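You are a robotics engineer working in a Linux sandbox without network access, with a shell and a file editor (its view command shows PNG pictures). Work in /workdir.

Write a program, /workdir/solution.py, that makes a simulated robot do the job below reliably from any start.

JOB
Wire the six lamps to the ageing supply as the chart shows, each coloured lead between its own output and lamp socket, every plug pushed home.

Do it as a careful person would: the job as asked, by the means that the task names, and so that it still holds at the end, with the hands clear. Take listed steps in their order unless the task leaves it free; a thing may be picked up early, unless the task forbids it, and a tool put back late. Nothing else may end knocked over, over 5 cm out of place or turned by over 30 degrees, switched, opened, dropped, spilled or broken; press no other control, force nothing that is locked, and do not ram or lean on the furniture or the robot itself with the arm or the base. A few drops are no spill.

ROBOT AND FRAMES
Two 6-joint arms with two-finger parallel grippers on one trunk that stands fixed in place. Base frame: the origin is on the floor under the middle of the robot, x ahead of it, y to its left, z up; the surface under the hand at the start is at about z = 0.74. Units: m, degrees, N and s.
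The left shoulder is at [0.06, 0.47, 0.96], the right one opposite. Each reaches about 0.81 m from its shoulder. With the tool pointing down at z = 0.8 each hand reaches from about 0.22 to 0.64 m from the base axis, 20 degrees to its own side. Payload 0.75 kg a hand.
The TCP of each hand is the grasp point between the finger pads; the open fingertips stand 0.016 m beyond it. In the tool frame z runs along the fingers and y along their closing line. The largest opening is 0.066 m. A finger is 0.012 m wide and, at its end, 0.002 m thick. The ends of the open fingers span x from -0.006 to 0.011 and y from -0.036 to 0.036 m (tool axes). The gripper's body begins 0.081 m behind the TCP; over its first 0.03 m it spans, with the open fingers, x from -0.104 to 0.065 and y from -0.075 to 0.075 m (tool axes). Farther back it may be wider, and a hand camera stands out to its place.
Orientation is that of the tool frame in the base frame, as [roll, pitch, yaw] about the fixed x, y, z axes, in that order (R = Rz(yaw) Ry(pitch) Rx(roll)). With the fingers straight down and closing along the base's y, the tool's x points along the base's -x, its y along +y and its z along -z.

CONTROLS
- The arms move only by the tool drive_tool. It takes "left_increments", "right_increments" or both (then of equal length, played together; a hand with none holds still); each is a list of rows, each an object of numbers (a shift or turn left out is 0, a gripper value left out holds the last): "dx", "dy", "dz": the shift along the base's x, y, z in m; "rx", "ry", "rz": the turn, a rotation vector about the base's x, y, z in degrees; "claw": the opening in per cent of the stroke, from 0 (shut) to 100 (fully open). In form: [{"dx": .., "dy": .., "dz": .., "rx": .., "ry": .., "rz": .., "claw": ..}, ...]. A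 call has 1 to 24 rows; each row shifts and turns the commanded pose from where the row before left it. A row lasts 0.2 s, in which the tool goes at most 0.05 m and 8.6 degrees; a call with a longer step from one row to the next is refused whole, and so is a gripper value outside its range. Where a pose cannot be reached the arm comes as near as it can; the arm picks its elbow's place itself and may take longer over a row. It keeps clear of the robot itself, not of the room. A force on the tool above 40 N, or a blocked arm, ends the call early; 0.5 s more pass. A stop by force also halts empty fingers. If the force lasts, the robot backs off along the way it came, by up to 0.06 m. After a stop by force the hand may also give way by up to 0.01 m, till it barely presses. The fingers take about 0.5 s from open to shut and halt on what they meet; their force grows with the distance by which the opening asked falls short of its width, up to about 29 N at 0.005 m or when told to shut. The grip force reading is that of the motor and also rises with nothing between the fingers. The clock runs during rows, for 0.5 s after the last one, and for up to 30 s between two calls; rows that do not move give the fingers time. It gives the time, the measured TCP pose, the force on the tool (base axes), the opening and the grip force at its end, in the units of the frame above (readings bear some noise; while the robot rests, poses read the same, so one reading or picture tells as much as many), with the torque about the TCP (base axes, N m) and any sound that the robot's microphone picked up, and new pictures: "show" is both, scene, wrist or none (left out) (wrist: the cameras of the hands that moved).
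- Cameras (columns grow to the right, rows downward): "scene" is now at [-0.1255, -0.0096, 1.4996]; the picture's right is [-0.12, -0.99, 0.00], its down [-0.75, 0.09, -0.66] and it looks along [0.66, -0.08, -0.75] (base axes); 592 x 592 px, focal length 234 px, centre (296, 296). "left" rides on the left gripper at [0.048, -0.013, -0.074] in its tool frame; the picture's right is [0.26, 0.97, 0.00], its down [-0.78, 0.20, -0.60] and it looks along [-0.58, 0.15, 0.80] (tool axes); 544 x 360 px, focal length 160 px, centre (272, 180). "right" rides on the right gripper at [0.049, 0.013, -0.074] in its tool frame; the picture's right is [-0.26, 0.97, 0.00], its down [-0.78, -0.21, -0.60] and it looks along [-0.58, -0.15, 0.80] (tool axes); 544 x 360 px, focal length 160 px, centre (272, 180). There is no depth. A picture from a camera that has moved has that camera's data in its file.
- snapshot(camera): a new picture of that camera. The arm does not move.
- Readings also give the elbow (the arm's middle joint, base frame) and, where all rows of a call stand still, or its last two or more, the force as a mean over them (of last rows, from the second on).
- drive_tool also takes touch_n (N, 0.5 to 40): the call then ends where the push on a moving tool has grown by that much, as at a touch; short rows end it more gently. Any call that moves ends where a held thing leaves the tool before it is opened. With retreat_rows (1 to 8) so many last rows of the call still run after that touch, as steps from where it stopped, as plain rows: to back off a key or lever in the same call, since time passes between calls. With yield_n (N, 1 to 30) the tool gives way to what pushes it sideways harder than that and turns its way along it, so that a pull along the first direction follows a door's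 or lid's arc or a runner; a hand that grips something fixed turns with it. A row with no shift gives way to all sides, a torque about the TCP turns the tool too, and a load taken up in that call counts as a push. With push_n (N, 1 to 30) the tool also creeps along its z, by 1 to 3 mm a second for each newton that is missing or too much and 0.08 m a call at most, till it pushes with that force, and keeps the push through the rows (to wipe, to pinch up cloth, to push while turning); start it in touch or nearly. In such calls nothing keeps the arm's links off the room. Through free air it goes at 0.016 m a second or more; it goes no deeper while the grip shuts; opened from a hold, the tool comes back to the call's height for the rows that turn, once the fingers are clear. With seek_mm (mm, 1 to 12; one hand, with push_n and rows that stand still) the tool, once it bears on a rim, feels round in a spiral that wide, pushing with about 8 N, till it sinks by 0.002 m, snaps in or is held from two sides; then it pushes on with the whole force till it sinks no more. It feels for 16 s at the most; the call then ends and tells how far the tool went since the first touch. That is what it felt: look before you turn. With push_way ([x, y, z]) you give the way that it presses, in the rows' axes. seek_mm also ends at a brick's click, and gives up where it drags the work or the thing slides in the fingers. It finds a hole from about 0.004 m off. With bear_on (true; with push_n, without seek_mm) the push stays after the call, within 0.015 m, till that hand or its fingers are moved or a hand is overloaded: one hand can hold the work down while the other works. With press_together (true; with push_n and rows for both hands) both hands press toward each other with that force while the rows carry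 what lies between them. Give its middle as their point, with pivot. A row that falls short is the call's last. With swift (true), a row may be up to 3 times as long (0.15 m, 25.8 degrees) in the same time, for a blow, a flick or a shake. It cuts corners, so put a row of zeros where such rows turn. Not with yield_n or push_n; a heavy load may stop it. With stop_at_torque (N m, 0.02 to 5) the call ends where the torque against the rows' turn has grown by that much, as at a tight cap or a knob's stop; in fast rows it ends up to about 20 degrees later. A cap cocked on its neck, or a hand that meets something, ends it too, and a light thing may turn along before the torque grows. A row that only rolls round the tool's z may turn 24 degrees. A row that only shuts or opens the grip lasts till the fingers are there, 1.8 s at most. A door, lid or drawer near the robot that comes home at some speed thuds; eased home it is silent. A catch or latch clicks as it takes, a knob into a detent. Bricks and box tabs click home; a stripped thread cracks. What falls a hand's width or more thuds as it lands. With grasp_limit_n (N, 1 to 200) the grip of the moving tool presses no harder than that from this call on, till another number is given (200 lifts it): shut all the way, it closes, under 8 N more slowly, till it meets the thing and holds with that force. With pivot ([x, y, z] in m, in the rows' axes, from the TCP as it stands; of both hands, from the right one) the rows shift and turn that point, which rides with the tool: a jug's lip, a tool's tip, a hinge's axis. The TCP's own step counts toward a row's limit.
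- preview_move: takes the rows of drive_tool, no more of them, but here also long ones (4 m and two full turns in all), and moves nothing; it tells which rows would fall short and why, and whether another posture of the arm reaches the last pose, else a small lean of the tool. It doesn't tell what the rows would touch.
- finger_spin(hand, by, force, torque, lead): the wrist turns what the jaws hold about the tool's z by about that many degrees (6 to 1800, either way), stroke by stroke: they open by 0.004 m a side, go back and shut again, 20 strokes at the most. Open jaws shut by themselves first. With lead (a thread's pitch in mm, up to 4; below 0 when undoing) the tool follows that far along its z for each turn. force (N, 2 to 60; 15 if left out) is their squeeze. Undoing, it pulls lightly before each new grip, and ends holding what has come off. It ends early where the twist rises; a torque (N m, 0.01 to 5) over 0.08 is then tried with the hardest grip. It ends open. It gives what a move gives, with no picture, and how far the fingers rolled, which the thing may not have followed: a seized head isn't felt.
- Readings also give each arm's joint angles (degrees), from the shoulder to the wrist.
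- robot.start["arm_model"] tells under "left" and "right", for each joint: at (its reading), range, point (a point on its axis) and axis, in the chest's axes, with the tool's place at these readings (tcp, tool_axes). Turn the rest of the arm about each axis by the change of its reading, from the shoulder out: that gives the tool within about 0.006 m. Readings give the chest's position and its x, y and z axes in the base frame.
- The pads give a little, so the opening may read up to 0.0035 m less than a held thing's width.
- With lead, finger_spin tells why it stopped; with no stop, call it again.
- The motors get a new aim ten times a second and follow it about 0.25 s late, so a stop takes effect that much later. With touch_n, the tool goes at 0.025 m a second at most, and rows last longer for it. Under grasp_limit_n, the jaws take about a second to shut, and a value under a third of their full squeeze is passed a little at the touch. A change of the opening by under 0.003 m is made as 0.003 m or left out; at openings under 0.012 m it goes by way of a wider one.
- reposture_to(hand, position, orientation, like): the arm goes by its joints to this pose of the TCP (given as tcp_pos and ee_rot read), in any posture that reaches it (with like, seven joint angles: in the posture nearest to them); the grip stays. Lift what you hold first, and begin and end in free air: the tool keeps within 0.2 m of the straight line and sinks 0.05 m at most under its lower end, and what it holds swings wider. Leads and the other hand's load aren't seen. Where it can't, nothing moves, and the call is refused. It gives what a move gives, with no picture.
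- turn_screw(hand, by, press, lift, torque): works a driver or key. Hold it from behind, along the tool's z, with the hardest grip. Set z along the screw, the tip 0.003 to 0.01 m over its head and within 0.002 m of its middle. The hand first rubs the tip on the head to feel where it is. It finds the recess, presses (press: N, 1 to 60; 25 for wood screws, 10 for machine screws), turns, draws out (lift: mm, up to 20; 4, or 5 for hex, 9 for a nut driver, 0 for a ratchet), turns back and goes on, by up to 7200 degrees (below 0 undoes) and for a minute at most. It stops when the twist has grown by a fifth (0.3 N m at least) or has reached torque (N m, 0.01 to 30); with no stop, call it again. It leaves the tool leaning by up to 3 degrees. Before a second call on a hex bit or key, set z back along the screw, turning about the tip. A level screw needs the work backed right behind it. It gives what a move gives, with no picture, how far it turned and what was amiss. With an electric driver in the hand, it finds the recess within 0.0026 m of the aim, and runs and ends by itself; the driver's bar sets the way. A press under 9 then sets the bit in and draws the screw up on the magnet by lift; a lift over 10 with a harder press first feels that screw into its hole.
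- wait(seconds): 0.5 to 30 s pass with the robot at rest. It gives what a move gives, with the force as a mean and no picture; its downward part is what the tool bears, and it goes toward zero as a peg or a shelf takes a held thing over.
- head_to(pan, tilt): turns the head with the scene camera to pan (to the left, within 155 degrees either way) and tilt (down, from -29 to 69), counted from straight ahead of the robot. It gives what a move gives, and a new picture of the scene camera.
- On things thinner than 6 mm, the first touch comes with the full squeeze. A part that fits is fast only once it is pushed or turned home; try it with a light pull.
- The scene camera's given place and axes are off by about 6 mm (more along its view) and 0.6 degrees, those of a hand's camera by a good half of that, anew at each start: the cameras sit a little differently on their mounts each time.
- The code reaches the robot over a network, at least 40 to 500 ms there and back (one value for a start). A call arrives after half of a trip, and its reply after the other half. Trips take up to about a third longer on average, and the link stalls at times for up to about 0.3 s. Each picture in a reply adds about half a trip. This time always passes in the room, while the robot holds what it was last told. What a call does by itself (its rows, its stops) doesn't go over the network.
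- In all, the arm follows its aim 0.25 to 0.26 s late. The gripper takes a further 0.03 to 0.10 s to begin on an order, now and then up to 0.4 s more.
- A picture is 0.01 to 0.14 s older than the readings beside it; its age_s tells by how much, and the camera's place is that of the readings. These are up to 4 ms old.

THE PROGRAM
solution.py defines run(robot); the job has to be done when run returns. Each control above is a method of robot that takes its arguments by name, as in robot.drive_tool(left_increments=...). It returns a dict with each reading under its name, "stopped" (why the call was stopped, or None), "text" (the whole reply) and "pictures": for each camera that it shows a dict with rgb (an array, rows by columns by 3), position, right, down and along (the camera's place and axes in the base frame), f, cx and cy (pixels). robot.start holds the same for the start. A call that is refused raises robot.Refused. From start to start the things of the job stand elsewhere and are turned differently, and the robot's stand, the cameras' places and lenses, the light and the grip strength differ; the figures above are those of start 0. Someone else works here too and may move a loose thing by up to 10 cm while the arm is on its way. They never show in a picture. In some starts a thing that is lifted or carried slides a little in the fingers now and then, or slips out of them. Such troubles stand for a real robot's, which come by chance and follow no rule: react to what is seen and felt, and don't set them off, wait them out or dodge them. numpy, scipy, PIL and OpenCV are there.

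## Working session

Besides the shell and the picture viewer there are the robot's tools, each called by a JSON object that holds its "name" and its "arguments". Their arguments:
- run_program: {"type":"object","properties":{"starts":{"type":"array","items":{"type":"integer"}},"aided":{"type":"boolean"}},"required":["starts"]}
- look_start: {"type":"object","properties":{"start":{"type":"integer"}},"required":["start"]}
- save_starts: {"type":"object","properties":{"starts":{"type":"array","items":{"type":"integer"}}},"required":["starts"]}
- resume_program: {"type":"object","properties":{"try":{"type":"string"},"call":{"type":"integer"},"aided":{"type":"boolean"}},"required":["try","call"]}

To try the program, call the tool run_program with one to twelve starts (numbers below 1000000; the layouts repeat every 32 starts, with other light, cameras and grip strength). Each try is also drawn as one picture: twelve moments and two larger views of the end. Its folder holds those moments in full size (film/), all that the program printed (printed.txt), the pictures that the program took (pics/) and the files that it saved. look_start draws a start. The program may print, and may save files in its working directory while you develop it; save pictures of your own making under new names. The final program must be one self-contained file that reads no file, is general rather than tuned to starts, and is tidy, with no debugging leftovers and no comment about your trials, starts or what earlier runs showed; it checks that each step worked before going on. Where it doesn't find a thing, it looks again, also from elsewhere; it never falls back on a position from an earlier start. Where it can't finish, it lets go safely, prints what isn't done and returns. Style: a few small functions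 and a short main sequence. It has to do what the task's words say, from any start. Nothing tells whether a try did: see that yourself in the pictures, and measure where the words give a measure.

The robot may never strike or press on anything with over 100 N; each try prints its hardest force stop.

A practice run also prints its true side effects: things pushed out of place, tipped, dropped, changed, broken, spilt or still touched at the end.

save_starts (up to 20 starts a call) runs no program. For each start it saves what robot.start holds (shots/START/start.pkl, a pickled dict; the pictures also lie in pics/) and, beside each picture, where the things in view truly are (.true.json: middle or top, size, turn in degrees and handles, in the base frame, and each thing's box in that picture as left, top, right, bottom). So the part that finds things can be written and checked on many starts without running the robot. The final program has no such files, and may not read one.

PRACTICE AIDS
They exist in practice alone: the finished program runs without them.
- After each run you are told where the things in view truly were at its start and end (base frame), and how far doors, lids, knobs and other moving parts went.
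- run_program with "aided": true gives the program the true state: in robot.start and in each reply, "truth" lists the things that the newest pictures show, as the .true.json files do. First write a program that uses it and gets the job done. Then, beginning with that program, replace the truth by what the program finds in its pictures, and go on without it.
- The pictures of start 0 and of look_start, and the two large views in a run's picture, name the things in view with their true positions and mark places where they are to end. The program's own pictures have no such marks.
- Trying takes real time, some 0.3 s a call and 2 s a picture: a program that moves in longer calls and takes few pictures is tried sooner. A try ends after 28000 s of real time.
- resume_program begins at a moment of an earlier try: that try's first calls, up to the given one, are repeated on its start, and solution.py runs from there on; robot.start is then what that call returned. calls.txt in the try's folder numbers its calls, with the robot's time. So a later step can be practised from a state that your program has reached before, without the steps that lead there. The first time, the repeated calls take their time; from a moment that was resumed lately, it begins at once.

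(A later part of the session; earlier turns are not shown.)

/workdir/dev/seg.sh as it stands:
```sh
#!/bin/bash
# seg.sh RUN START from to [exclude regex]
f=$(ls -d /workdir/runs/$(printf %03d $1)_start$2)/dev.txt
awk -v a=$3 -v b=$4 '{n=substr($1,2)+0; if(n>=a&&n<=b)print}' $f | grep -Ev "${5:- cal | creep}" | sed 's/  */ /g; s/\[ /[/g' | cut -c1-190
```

View /tmp/a.png

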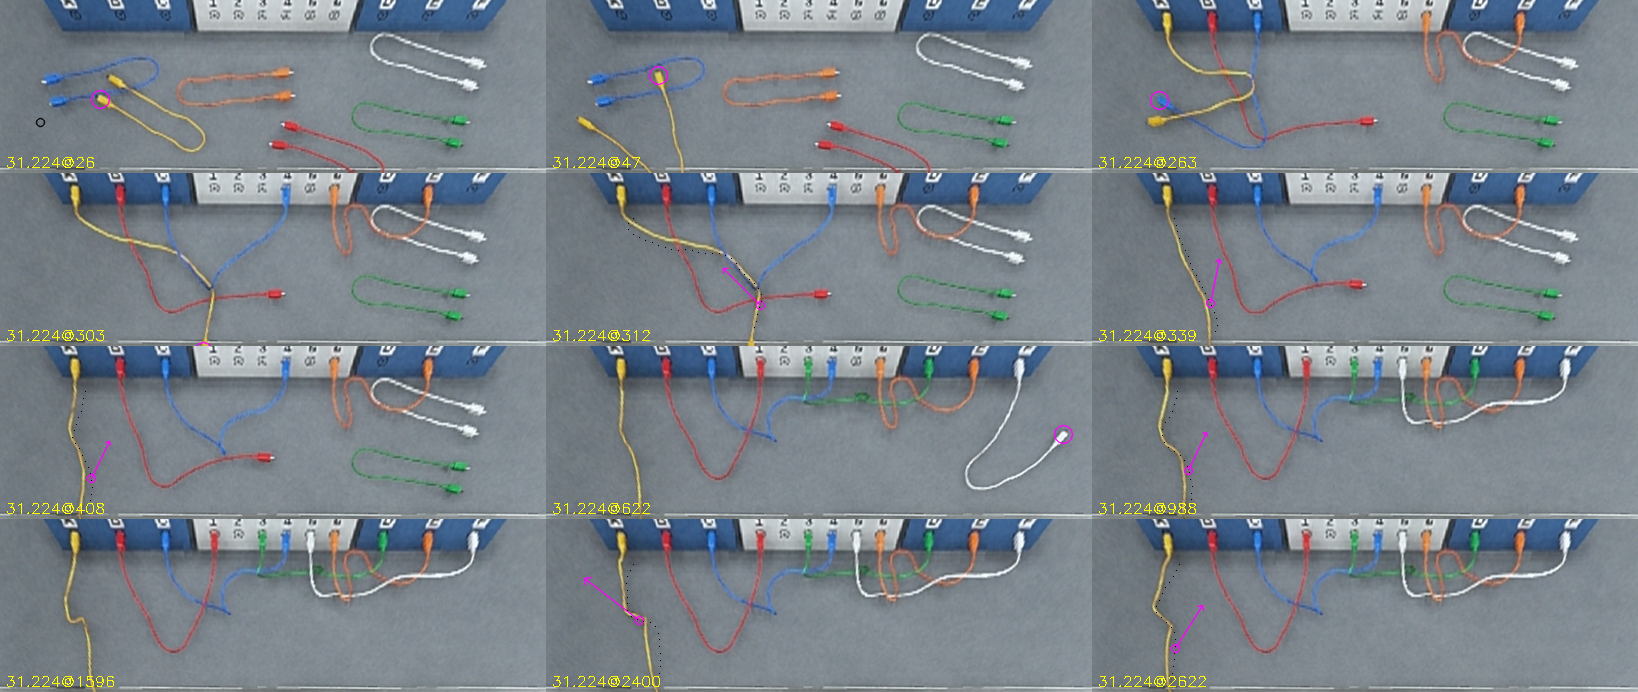

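```bash
cd /workdir/dev && python3 scm.py 3 31.238:28,300,395,470,535,565,595,625,778,900,1200,3200; grep -E "tug" ../runs/031_start224/dev.txt | sed 's/  */ /g' | head -16 | cut -c1-150;  grep -E "tug" ../runs/031_start238/dev.txt | sed 's/  */ /g' | sed -n 7,24p | cut -c1-150
```

```text
[317] tug left [-222.1 129.1 2.5 0. 0. 161.9] (0, 27, 0) 80 92 [-275.44 142.25 2.5 ]
[332] tug by [82.11 80. 0. ]
[344] tug left [-217.7 338.5 2.5 -0. -0. -153.1] (0, 27, 0) 41 55 [-279.58 328.03 2.5 ]
[365] tug by [ 97.69 -20. 0. ]
[367] tugged 0.0029
[376] tug left [-196.6 358.3 2.5 -0. -0. -155. ] (0, 27, 0) 36 54 [-277.82 335.42 2.5 ]
[394] tug by [ 76.62 120. 0. ]
[396] tugged 0.0025
[413] tug left [-221.2 399.5 2.5 -0. -0. -170. ] (0, 27, 0) 41 53 [-275.67 401.04 2.5 ]
[434] tug by [ 81.15 -40. 0. ]
[436] tugged 0.0027
[667] tug left [-184.9 395.5 2.5 -0. -0. -152.5] (0, 27, 0) 33 53 [-277.44 381.6 2.5 ]
[685] tug by [104.88 120. 0. ]
[687] tugged 0.0027
[696] tug left [-224.5 417.8 2.5 -0. -0. -175. ] (0, 15, 0) 42 54 [-278.93 421.45 2.5 ]
[717] tug by [124.47 -40. 0. ]
[537] tug left [-219.1 330.7 2.5 -0. -0. -175. ] (0, 27, 0) 38 50 [-272.64 334.82 2.5 ]
[555] tug by [ 79.08 -60. 0. ]
[557] tugged 0.0035
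[567] tug left [-213.1 291.2 2.5 -0. -0. -175. ] (0, 27, 0) 38 50 [-267.91 286.43 2.5 ]
[585] tug by [ 73.12 -40. 0. ]
[587] tugged 0.0029
[597] tug left [-215.6 278.8 2.5 -0. -0. -171.3] (0, 27, 0) 39 51 [-270.36 273.97 2.5 ]
[615] tug by [ 75.57 -40. 0. ]
[617] tugged 0.0032
[627] tug left [-207.9 272.6 2.5 -0. -0. -167.5] (0, 27, 0) 38 52 [-272.02 263.07 2.5 ]
[648] tug by [ 67.86 -40. 0. ]
[650] tugged 0.0035
[668] tug left [-207.6 271.9 2.5 -0. -0. -170. ] (0, 27, 0) 38 52 [-271.57 260.59 2.5 ]
[686] tug by [ 67.56 -40. 0. ]
[688] tugged 0.0026
[780] tug left [-186.9 272.2 2.5 -0. -0. -170.6] (0, 27, 0) 35 53 [-270.52 257.89 2.5 ]
[795] tug by [ 26.89 100. 0. ]
[797] tugged 0.0017
```

View /tmp/a.png

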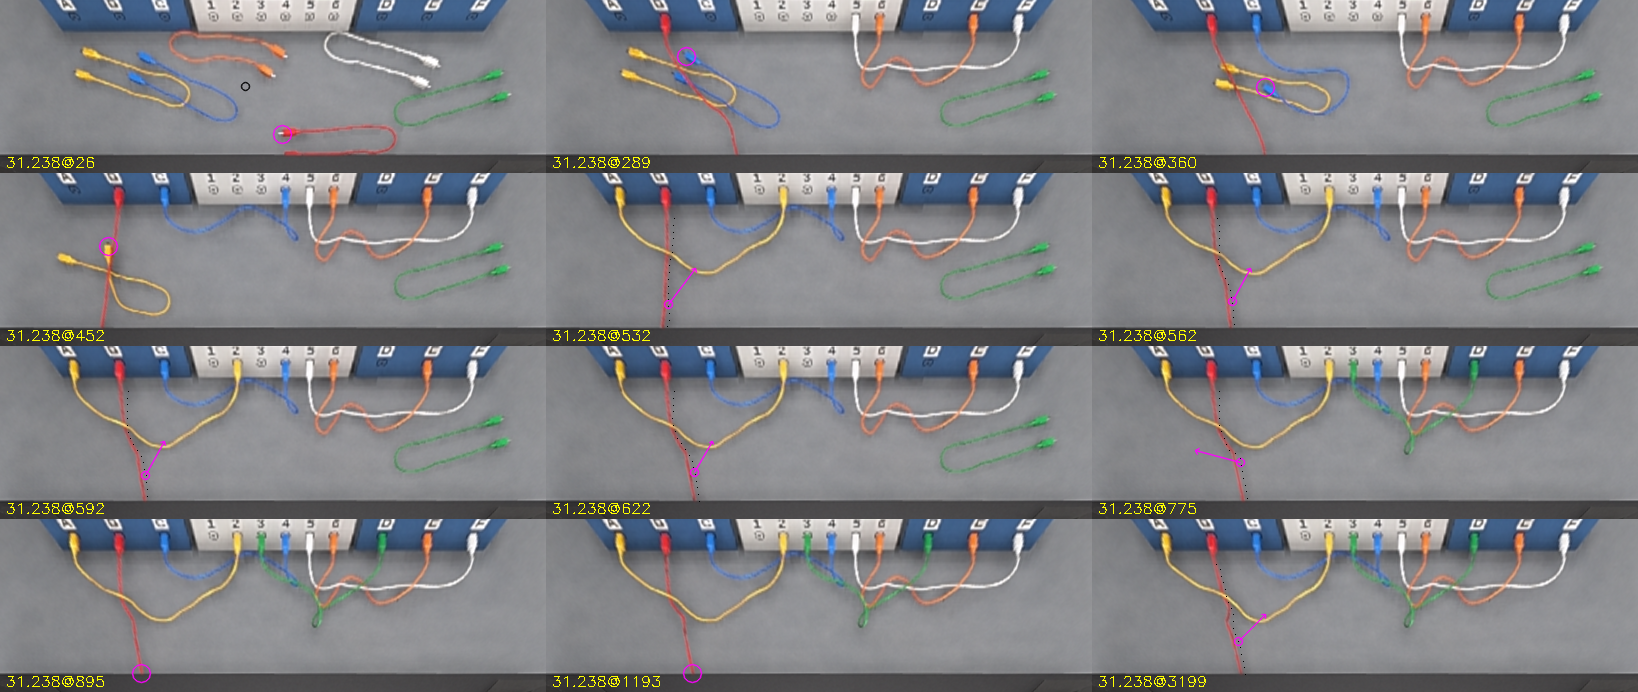

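```bash
cd /workdir && grep -hE "\] tug (left|right)" runs/02[5679]_*/dev.txt runs/030_*/dev.txt | sed -E 's/.*\) ([0-9]+) ([0-9]+) \[ *([-0-9.]+).*/\2 \3/' | awk '{if($2<-255) e=e" "$1; else h[int($1/3)*3]++} END{for(k in h) printf "%d:%d\n",k,h[k]; print "edge",e}' | sort -n | tr '\n' ' '; echo; sh dev/seg.sh 31 247 585 668 " cal | creep| push " | tail -22;  sh dev/seg.sh 31 247 355 376 " cal | creep" | tail -12
```

```text
edge  107 99 90 85 84 92 86 99 84 90 90 90 95 85 75:1 81:1 87:3 90:2 93:1 96:6 99:24 102:47 105:8 108:23 
[620] seated D [-0.1 -0.2 -0. 0.8 0.4 -0.5] 0.94
[622] seated 6 [-0.3 0.2 -0.2 -1.9 0.1 -0.6] 0.94
[624] seated 5 [-0.6 -0. 0.1 -1.7 -0.5 0.1] 0.86
[627] seated 4 [-0.2 -0. -0.2 -0.7 -0.1 -0.4] 0.94
[629] seated 3 [-1.1 -0.6 -0.6 15.9 -0.4 2.8] 0.86
[631] seated 2 [-0.2 -0.1 -0.2 2. 0.1 0. ] 0.96
[633] seated 1 [-0.1 -0. -0.2 3.2 0.1 1.1] 0.95
[635] seated C [-0.9 -0.2 0.3 2. 0.2 0.3] 0.93
[637] seated B [-0.2 -0.1 0.1 0.5 -0.1 -0.1] 0.96
[639] seated A [0.1 -0.5 -0. 12.7 0. -0.6] 0.93
[642] seated F [-0.5 -0.4 0.3 66.9 -1.4 -0.1] 0.84
[644] seated E [-1.3 -0.1 0.1 2.8 -0.3 -0.4] 0.96
[646] seated D [-0.2 -0.1 -0. 1.6 0.3 -0.3] 0.96
[648] seated 6 [-0.7 0.2 -0. -2.9 0.4 -0.7] 0.94
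[650] seated 5 [-0.2 -0.1 -0. -0.8 0.6 -0.2] 0.91
[653] seated 4 [-0.3 -0.1 -0.1 2.4 0. 0. ] 0.91
[655] seated 3 [-1.4 -0.6 -0.4 14.5 0.3 3.2] 0.86
[657] seated 2 [-0.2 -0.1 -0.2 2.7 -0.2 0.1] 0.92
[659] seated 1 [-0.4 -0.2 -0. 92.9 1.1 0.4] 0.95
[661] seated C [-0.6 -0.1 0.1 91.8 0.1 0.3] 0.95
[663] seated B [-0.5 0.1 0.1 1.6 -0. 0.2] 0.96
[665] seated A [-0.1 -0.4 -0. 15.1 0. -0.4] 0.93
[360] push 0 [-10.6 25.1 39. 20.1 -0.6 0.3] [-10.9 -15.8 3.6] 
[361] push 0 [-8.5 24.4 38.5 20.1 -0.6 0.3] [-9. -15.3 2.7] 
[362] push 0 [-7.1 25. 37.9 20. -0.6 0.4] [-8.7 -14.1 2.2] 
[363] push 0 [-7.1 25.1 37.8 20. -0.6 0.5] [-8.9 -12.9 2.1] 
[364] push 3 [-5.1 25.2 37.6 19.8 -0.7 0.9] [-15.5 -17.1 1.6] 
[365] push 3 [-4.3 25.3 37.4 19.6 -0.6 0.9] [-16.3 -19.5 2.7] 
[366] push 6 [-3. 25. 37.4 19.6 -0.8 0.8] [-15.2 -11.7 1.5] 
[367] push 6 [-2.9 25.1 37.4 19.6 -0.8 0.7] [-15.2 -11.6 1.9] 
[368] push 9 [-1.9 25. 37.1 19.6 -0.8 0.9] [-10.2 1.8 1. ] 
[369] push 12 [-1.4 24.7 36.9 19.3 -0.9 1.4] [-22.4 -12.6 0.8] 
[370] pushed 12 [1.6 25.7 37.6 19.6 -1.4 1.5] [10.9 15.9 0.1] snap
[375] seated 3 [-1. -0.4 -0.5 18. -0.2 3.1] 0.96
```

```bash
cd /workdir/dev && python3 scm.py 3 31.241:575,600,645,668,678,780,789,830 31.247:668
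```

```text
(no output)
```

View /tmp/a.png

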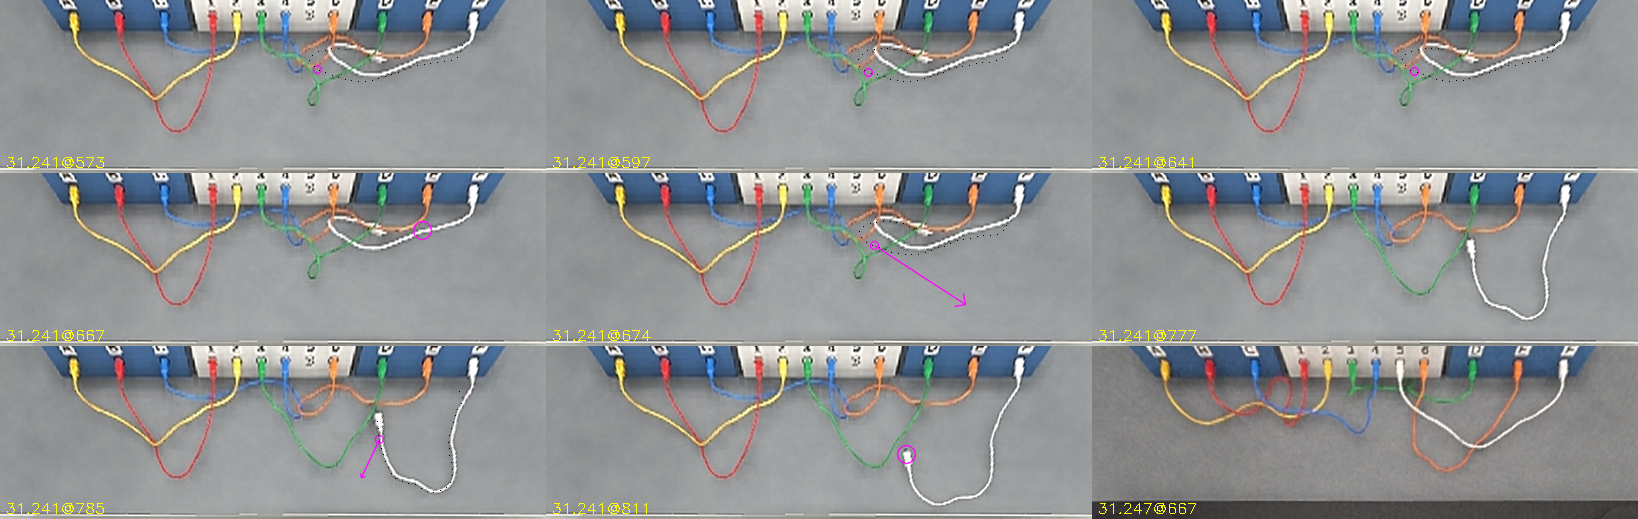

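```bash
cd /workdir && ls && wc -l src/*.py && cat src/80_tug.py && cat src/90_job.py
```

```text
build.sh
dev
exp
final.sh
pics
runs
shots
solution.py
src
src_v0
src_v1
src_v10
src_v2
src_v3
src_v4
src_v5
src_v6
src_v7
src_v8
src_v9
start0
   88 src/10_geom.py
  192 src/20_view.py
  122 src/25_plug.py
   65 src/27_chart.py
  313 src/30_arm.py
   95 src/40_cell.py
  208 src/50_see.py
   77 src/60_grip.py
  228 src/70_handle.py
  143 src/80_tug.py
  157 src/90_job.py
 1688 total


# ---------------------------------------------------------------- tugging a lead

STEP = 5 * MM
CABLE_STYLES = sorted(itertools.product((0, 20, -20, 40, -40, 180, 160, 200, 140, 220), (TILT, 34, 15, 0),
                                        (0, 12, -12, 22, -22)), key=awkwardness)


def trace_lead(views, colour, plug):
    """Points a step apart from a plug's tail along its cable to the front of the other plug.

    A beam search keeps the smooth courses that run over most of the lead's colour."""
    layers = [np.dstack([np.minimum(2 * colourness(view, colour, strict=True), 1), np.minimum(2 * clutter(view), 1),
                         np.ones_like(view.hidden)]) * (1 - view.hidden[..., None]) for view in views]
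    starts = np.array(list(itertools.product(range(-6, 7, 3), range(160, 201, 10))))
    paths = apply(plug, [(-0.03, y * MM, 0) for y in starts[:, 0]])[:, None]
    headings, scores = np.radians(heading_of(plug) + starts[:, 1]), np.zeros(len(starts))
    turns, best = np.radians(np.arange(-30, 31, 7.5)), (0, paths[0])
    for _ in range(102):
        parent, turn = (a.ravel() for a in np.meshgrid(np.arange(len(paths)), turns))
        heading = headings[parent] + turn
        points = paths[parent, -1] + STEP * np.c_[np.cos(heading), np.sin(heading), np.full(len(turn), -0.5)]
        points[:, 2] = np.maximum(points[:, 2], CABLE_Z)
        own, other, seen = np.max([sample(layer, view.project(points)[None])[0]
                                   for layer, view in zip(layers, views)], 0).T
        fresh = (np.linalg.norm(paths[parent, :-4] - points[:, None], axis=-1) > 7 * MM).all(1)
        score = (scores[parent] + own * fresh + (np.maximum(own, other) - 1) * seen / 2
                 - 1.5 * turn ** 2 - 0.1 - (points[:, 0] > 0))
        order = np.argsort(-score)
        cells = np.round(np.c_[points[:, :2] / (3 * MM), heading / 0.25])[order]
        keep = order[np.sort(np.unique(cells, axis=0, return_index=True)[1])[:500]]
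        paths = np.concatenate([paths[parent[keep]], points[keep, None]], 1)
        headings, scores = heading[keep], score[keep]
        best = max(best, (scores[0], paths[0]), key=lambda option: option[0])
    note("trace", dict(colour=colour, plug=plug, poses=[view.pose for view in views], path=best[1]))  #DEV
    return best[1]


def view_lead(cell, y):
    """Two pictures from above that together show the bench on either side of y."""
    arm, views = cell.nearest(y)[0], []
    for x in (-0.17, -0.07):
        cell.go(arm, cell.near(arm, (x, y, 0.19), -15 * arm.side, tilt=0))
        if arm.opening < 0.06:
            arm.grip(FULL_OPENING)
        views.append(cell.look(arm))
    return views


def choose_cable_grip(cell, views, course, whim):
    """A free place on the cable near the end of its course: arm, pose, style and the place's index.

    The greater the whim, the more the choice varies from one go to the next."""
    landing = MM * np.array([(x, side * y, 0) for x in range(-8, 9, 2) for y in range(8, 17, 2) for side in (1, -1)])
    clutters, best = [clutter(view) for view in views], (np.inf, None)
    for k in range(len(course) - 12, max(len(course) // 2 - 4, 14), -2):
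        way = course[k + 2] - course[k - 2]
        cable = frame(course[k]) @ turned("z", np.degrees(np.arctan2(way[1], way[0])))
        crowded = max(sample(amount, view.project(apply(cable, landing))[None]).mean()
                      for amount, view in zip(clutters, views))
        cost = 15 * STEP * (len(course) - k) + 25 * crowded + whim * cell.dice.random()
        for style, arm in itertools.product(CABLE_STYLES, cell.arms):
            if cost + awkwardness(style) / 2 < best[0] and can_grip(cell, arm, grip_pose(cable, style, 0)):
                best = cost + awkwardness(style) / 2, (arm, cable, style, k)
    if best[1] is None:
        raise Trouble("there is no room to grip the cable")
    return best[1]


def hover_over_cable(cell, arm, colour, cable, style):
    """Lower the open fingers towards a cable, centring them on it. Returns the cable's pose."""
    cell.go(arm, shifted(grip_pose(cable, style, 0), z=0.06))
    arm.grip(OPENING)
    across = np.arange(-24, 25)
    spots = MM * np.array([[(x, y, 0) for x in range(-6, 7, 2)] for y in across])
    for z in (0.035, 0.022):
        view = cell.look(arm)
        seen = sample(colourness(view, colour, strict=True), view.project(apply(cable, spots))).mean(1)
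        seen = gaussian_filter1d(seen, 1.5) * np.exp(-(across / 30) ** 2)
        say("cable", across[seen.argmax()], seen.max())  #DEV
        if seen.max() < 0.08:
            raise Trouble(f"the {colour} cable is not there")
        cable = cable @ frame((0, across[seen.argmax()] * MM, 0))
        tool = grip_pose(cable, style, 0)
        if not cell.fits(arm, tool, margin=2 * MM):
            raise Trouble("there is no room to grip the cable")
        arm.move(shifted(tool, z=z))
    return cable


def pinch_cable(arm, colour, cable, style):
    """Pinch a cable. One that stands off the bench sits loose above the fingertips, so they then try higher up."""
    arm.creep(apply(grip_pose(cable, style, 2 * MM, OPENING), FINGERTIP), 2, 4, FINGERTIP)
    arm.slacken()
    arm.grip(11 * MM)
    close_on(arm, grip_pose(cable, style, 0.5 * MM, 5 * MM), -MM, 9.5 * MM, short=6 * MM, steps=2)
    for _ in range(3):
        if arm.opening < MM:
            arm.grip(16 * MM)
            arm.move(shifted(arm.pose, z=7 * MM))
            arm.grip(0)
            say("higher", arm.opening)  #DEV
    if arm.opening < MM:
        raise Trouble(f"the fingers missed the {colour} cable")


def choose_pull(cell, arm, course, k, socket, anchored, scene):
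    """The shift of the held place k on a course that draws the plug at its end into the open."""
    goals = np.array([(x, course[k, 1] + y, 0) for x in np.arange(-0.22, -0.05, 0.02)
                      for y in np.arange(-0.2, 0.21, 0.02)])
    end, shifts = course[-1] * [1, 1, 0], goals - course[k] * [1, 1, 0]
    pull = np.linalg.norm(end - goals, axis=1) - STEP * (len(course) - k)  # below 0 while the cable is slack
    drawn = end + unit(goals - end) * np.maximum(pull, 0)[:, None]
    cost = (np.maximum(np.abs(drawn[:, 0] + 0.14), 0.03) + 0.05 * np.abs(drawn[:, 1] - SOCKET_Y[socket])
            + 0.5 * crowding(scene, drawn) + 0.4 * np.linalg.norm(shifts, axis=1)
            + np.interp(pull, (-0.3, 0, 0.055), (0.6, 0.275, 0)))
    if anchored:
        cost += 10 * (np.linalg.norm(goals - course[0], axis=1) > STEP * k - 0.02)
    return next((shift for shift in shifts[np.argsort(cost)] if can_grip(cell, arm, shifted(arm.pose, *shift))),
                np.zeros(3))


def tug(cell, colour, plug, socket, scene):
    """Draw a plug that cannot be gripped into the open by its cable. It need not show if the other is plugged."""
    anchor = cell.anchor(colour)
    known = seat_of(anchor) if anchor else plug
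    views = view_lead(cell, np.mean([apply(pose, (-0.1, 0, 0))[1] for pose in (known, plug) if pose is not None]))
    course = trace_lead(views, colour, known)
    if not anchor:
        course = np.vstack([course[::-1], apply(plug, [(-k * STEP, 0, 0) for k in range(5, -1, -1)])])
    arm, cable, style, k = choose_cable_grip(cell, views, course, cell.goes[colour] / 3)
    say("tug", arm.name, pm(cable), style, k, len(course), course[-1] * 1000)  #DEV
    pinch_cable(arm, colour, hover_over_cable(cell, arm, colour, cable, style), style)
    start, shift = arm.pose, choose_pull(cell, arm, course, k, socket, bool(anchor), scene)
    say("tug by", shift * 1000)  #DEV
    arm.grip(0, force=2.5)  # the cable slides rather than unplug anything
    say("clutch", arm.opening)  #DEV
    rise = max(0.036 - start[2, 3], 0)
    arm.move(shifted(start, *(0.015 * unit(shift))[:2], rise), shifted(start, *shift[:2], rise),
             shifted(start, *shift[:2], 0.028 - start[2, 3]), stride=0.02)
    say("tugged", arm.opening)  #DEV
    release(arm)


# ---------------------------------------------------------------- the job

def burial(places, sockets):
    """The share of these places that a cable between two sockets would come down on."""
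    low, high = sorted(SOCKET_Y[name] for name in sockets)
    under = np.interp(places[:, 1], (low - 0.04, low - 0.01, high + 0.01, high + 0.04), (0, 1, 1, 0))
    return under @ np.interp(places[:, 0], (-0.27, -0.15), (0.1, 1)) / max(len(places), 1)


def order_leads(cell):
    """Put the chart in the working order that buries the loose cables and plugs the least."""
    scene, harm = cell.survey(), {}
    for colour in cell.chart:
        cable = lead_places(scene, colour)
        plugs = np.reshape([middle_of(plug) for _, plug in find_plugs(cell, colour, scene)], (-1, 3))
        for earlier, sockets in cell.chart.items():
            harm[earlier, colour] = burial(cable, sockets) + burial(plugs, sockets)
    order = min(itertools.permutations(cell.chart),
                key=lambda colours: sum(harm[pair] for pair in itertools.combinations(colours, 2)))
    cell.chart = {colour: cell.chart[colour] for colour in order}
    say("order", list(cell.chart))  #DEV


def next_lead(cell, scene):
    """The next lead in order. One that could be swept off the bench is made fast first; a stubborn one waits."""
    def rank(colour):
        brink = 0 if cell.anchor(colour) else np.sum(lead_places(scene, colour)[:, 0] < -0.26) > 15
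        return cell.goes[colour] // 8, not brink

    return min((colour for colour, sockets in cell.chart.items() if set(sockets) - set(cell.plugged)), key=rank)


def overhung(plug, socket):
    """Whether the cable from this socket would come down over the plug."""
    return socket.isalpha() and middle_of(plug)[0] > -0.2 and -0.15 < beyond(middle_of(plug), socket) < 0.05


def easiest_first(cell, found, socket):
    """Order loose plugs by how well they can be taken; the one that is left should lie well in the open."""
    def cost(find):
        score, plug = find
        grip, x = choose_grip(cell, plug, socket), middle_of(plug)[0]
        return ((20 if grip is None else grip[0]) + 15 * max(0.95 - score, 0) - 8 * overhung(plug, socket)
                - 80 * x - 200 * max(-0.22 - x, 0))

    return [plug for _, plug in sorted(found, key=cost)]


def carry(cell, colour, plug, socket, scene):
    """Take a plug to its socket, or to a spot from which that can be done."""
    arm, held, direct = pick_plug(cell, colour, plug, socket)
    if direct:
        held = plug_in(cell, arm, colour, held, socket)
    if socket in cell.plugged:
        cell.failures[colour] = 0
        check_socket(cell, socket)
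    else:
        cell.failures[colour] = cell.goes[colour] // 4 % 2
        lay_down(cell, arm, colour, held, socket, scene)


def set_aside(cell, colour, plugs, scene):
    """Lay the foremost of these plugs outward of its lamp."""
    say("EVENT aside" + colour[0])  #DEV
    output = cell.chart[colour][0]
    arm, held, _ = pick_plug(cell, colour, min(plugs, key=lambda plug: middle_of(plug)[0]), output)
    lay_down(cell, arm, colour, held, output, scene, aside=True)


def advance(cell):
    """One go at getting another plug into its socket, or at least nearer to that.

    A lead's lamp end goes first, which draws the lead to its own side."""
    scene = hide_plugged(cell, cell.survey())
    colour = next_lead(cell, scene)
    output, lamp = cell.chart[colour]
    socket, failures = output if lamp in cell.plugged else lamp, cell.failures[colour]
    cell.goes[colour] += 1
    cell.failures[colour] += 1
    found = find_plugs(cell, colour, scene)
    say("found", colour, *[f"{s:.2f}{pm(p)[[0, 1, 5]].astype(int)}" for s, p in search_plugs(scene, colour)])  #DEV
    say("=====", colour, socket, cell.goes[colour], failures)  #DEV
    if cell.goes[colour] % 7 == 0:  # the plug may be hanging at its socket
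        cell.plugged[socket] = colour
        return check_socket(cell, socket)
    if not cell.anchor(colour) and (not found or failures % 6 == 5):
        found = sweep(cell, colour)
    plugs = easiest_first(cell, found, socket)
    turn = failures % (len(plugs) + 1)
    if cell.goes[colour] == 1 and sum(overhung(plug, socket) for plug in plugs) == 2:
        set_aside(cell, colour, plugs, scene)
        cell.failures[colour] = 0
    elif turn == len(plugs) or choose_grip(cell, plugs[turn], socket) is None:
        tug(cell, colour, plugs[turn % len(plugs)] if plugs else None, socket, scene)
        cell.failures[colour] = 0
    else:
        carry(cell, colour, plugs[turn], socket, scene)


def attempt(cell, step, *details):
    """Run a step; if it fails, let go of everything."""
    try:
        return step(cell, *details)
    except Trouble as trouble:
        print("Retrying:", trouble)
        say("TROUBLE", trouble)  #DEV
        return let_go(cell)


def inspect(cell, allowed=2 * MM):
    """Check every plugged plug afresh; tells whether all were home without a touch."""
    for arm in cell.arms:
        arm.heard = ""
    cell.home = set()
    checks = [attempt(cell, check_socket, socket, allowed) for socket in sorted(cell.plugged, key=SOCKET_Y.get)]
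    return all(checks)


def wire(cell):
    """Plug in lead after lead. All plugs are inspected when one is heard to pop out, and at the end."""
    rounds = 0
    for _ in range(120):
        if cell.popped():
            print("A plug was heard to come out; checking them all.")
            inspect(cell)
        elif len(cell.plugged) < len(SOCKET_Y):
            attempt(cell, advance)
        else:
            rounds += 1
            settled = inspect(cell, min(0.9 + 0.3 * rounds, 2) * MM) or rounds >= 4
            if settled and len(cell.plugged) == len(SOCKET_Y) and not cell.popped():
                return


def report(cell):
    undone = [socket for socket in SOCKET_Y if socket not in cell.home]
    for socket in undone:
        state = "its plug was not seen to be home" if socket in cell.plugged else "it has no plug"
        print(f"Not done: socket {socket}, {state}.")
    if not undone:
        print("All six leads are wired as the chart shows:", cell.chart)


def run(robot):
    cell = Cell(robot)
    try:
        find_station(cell)
        for arm in cell.arms:
            calibrate_arm(cell, arm)
        attempt(cell, order_leads)
        wire(cell)
    except (Trouble, robot.Refused) as trouble:
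        print("Stopped:", trouble)
    attempt(cell, Cell.park)
    report(cell)
```

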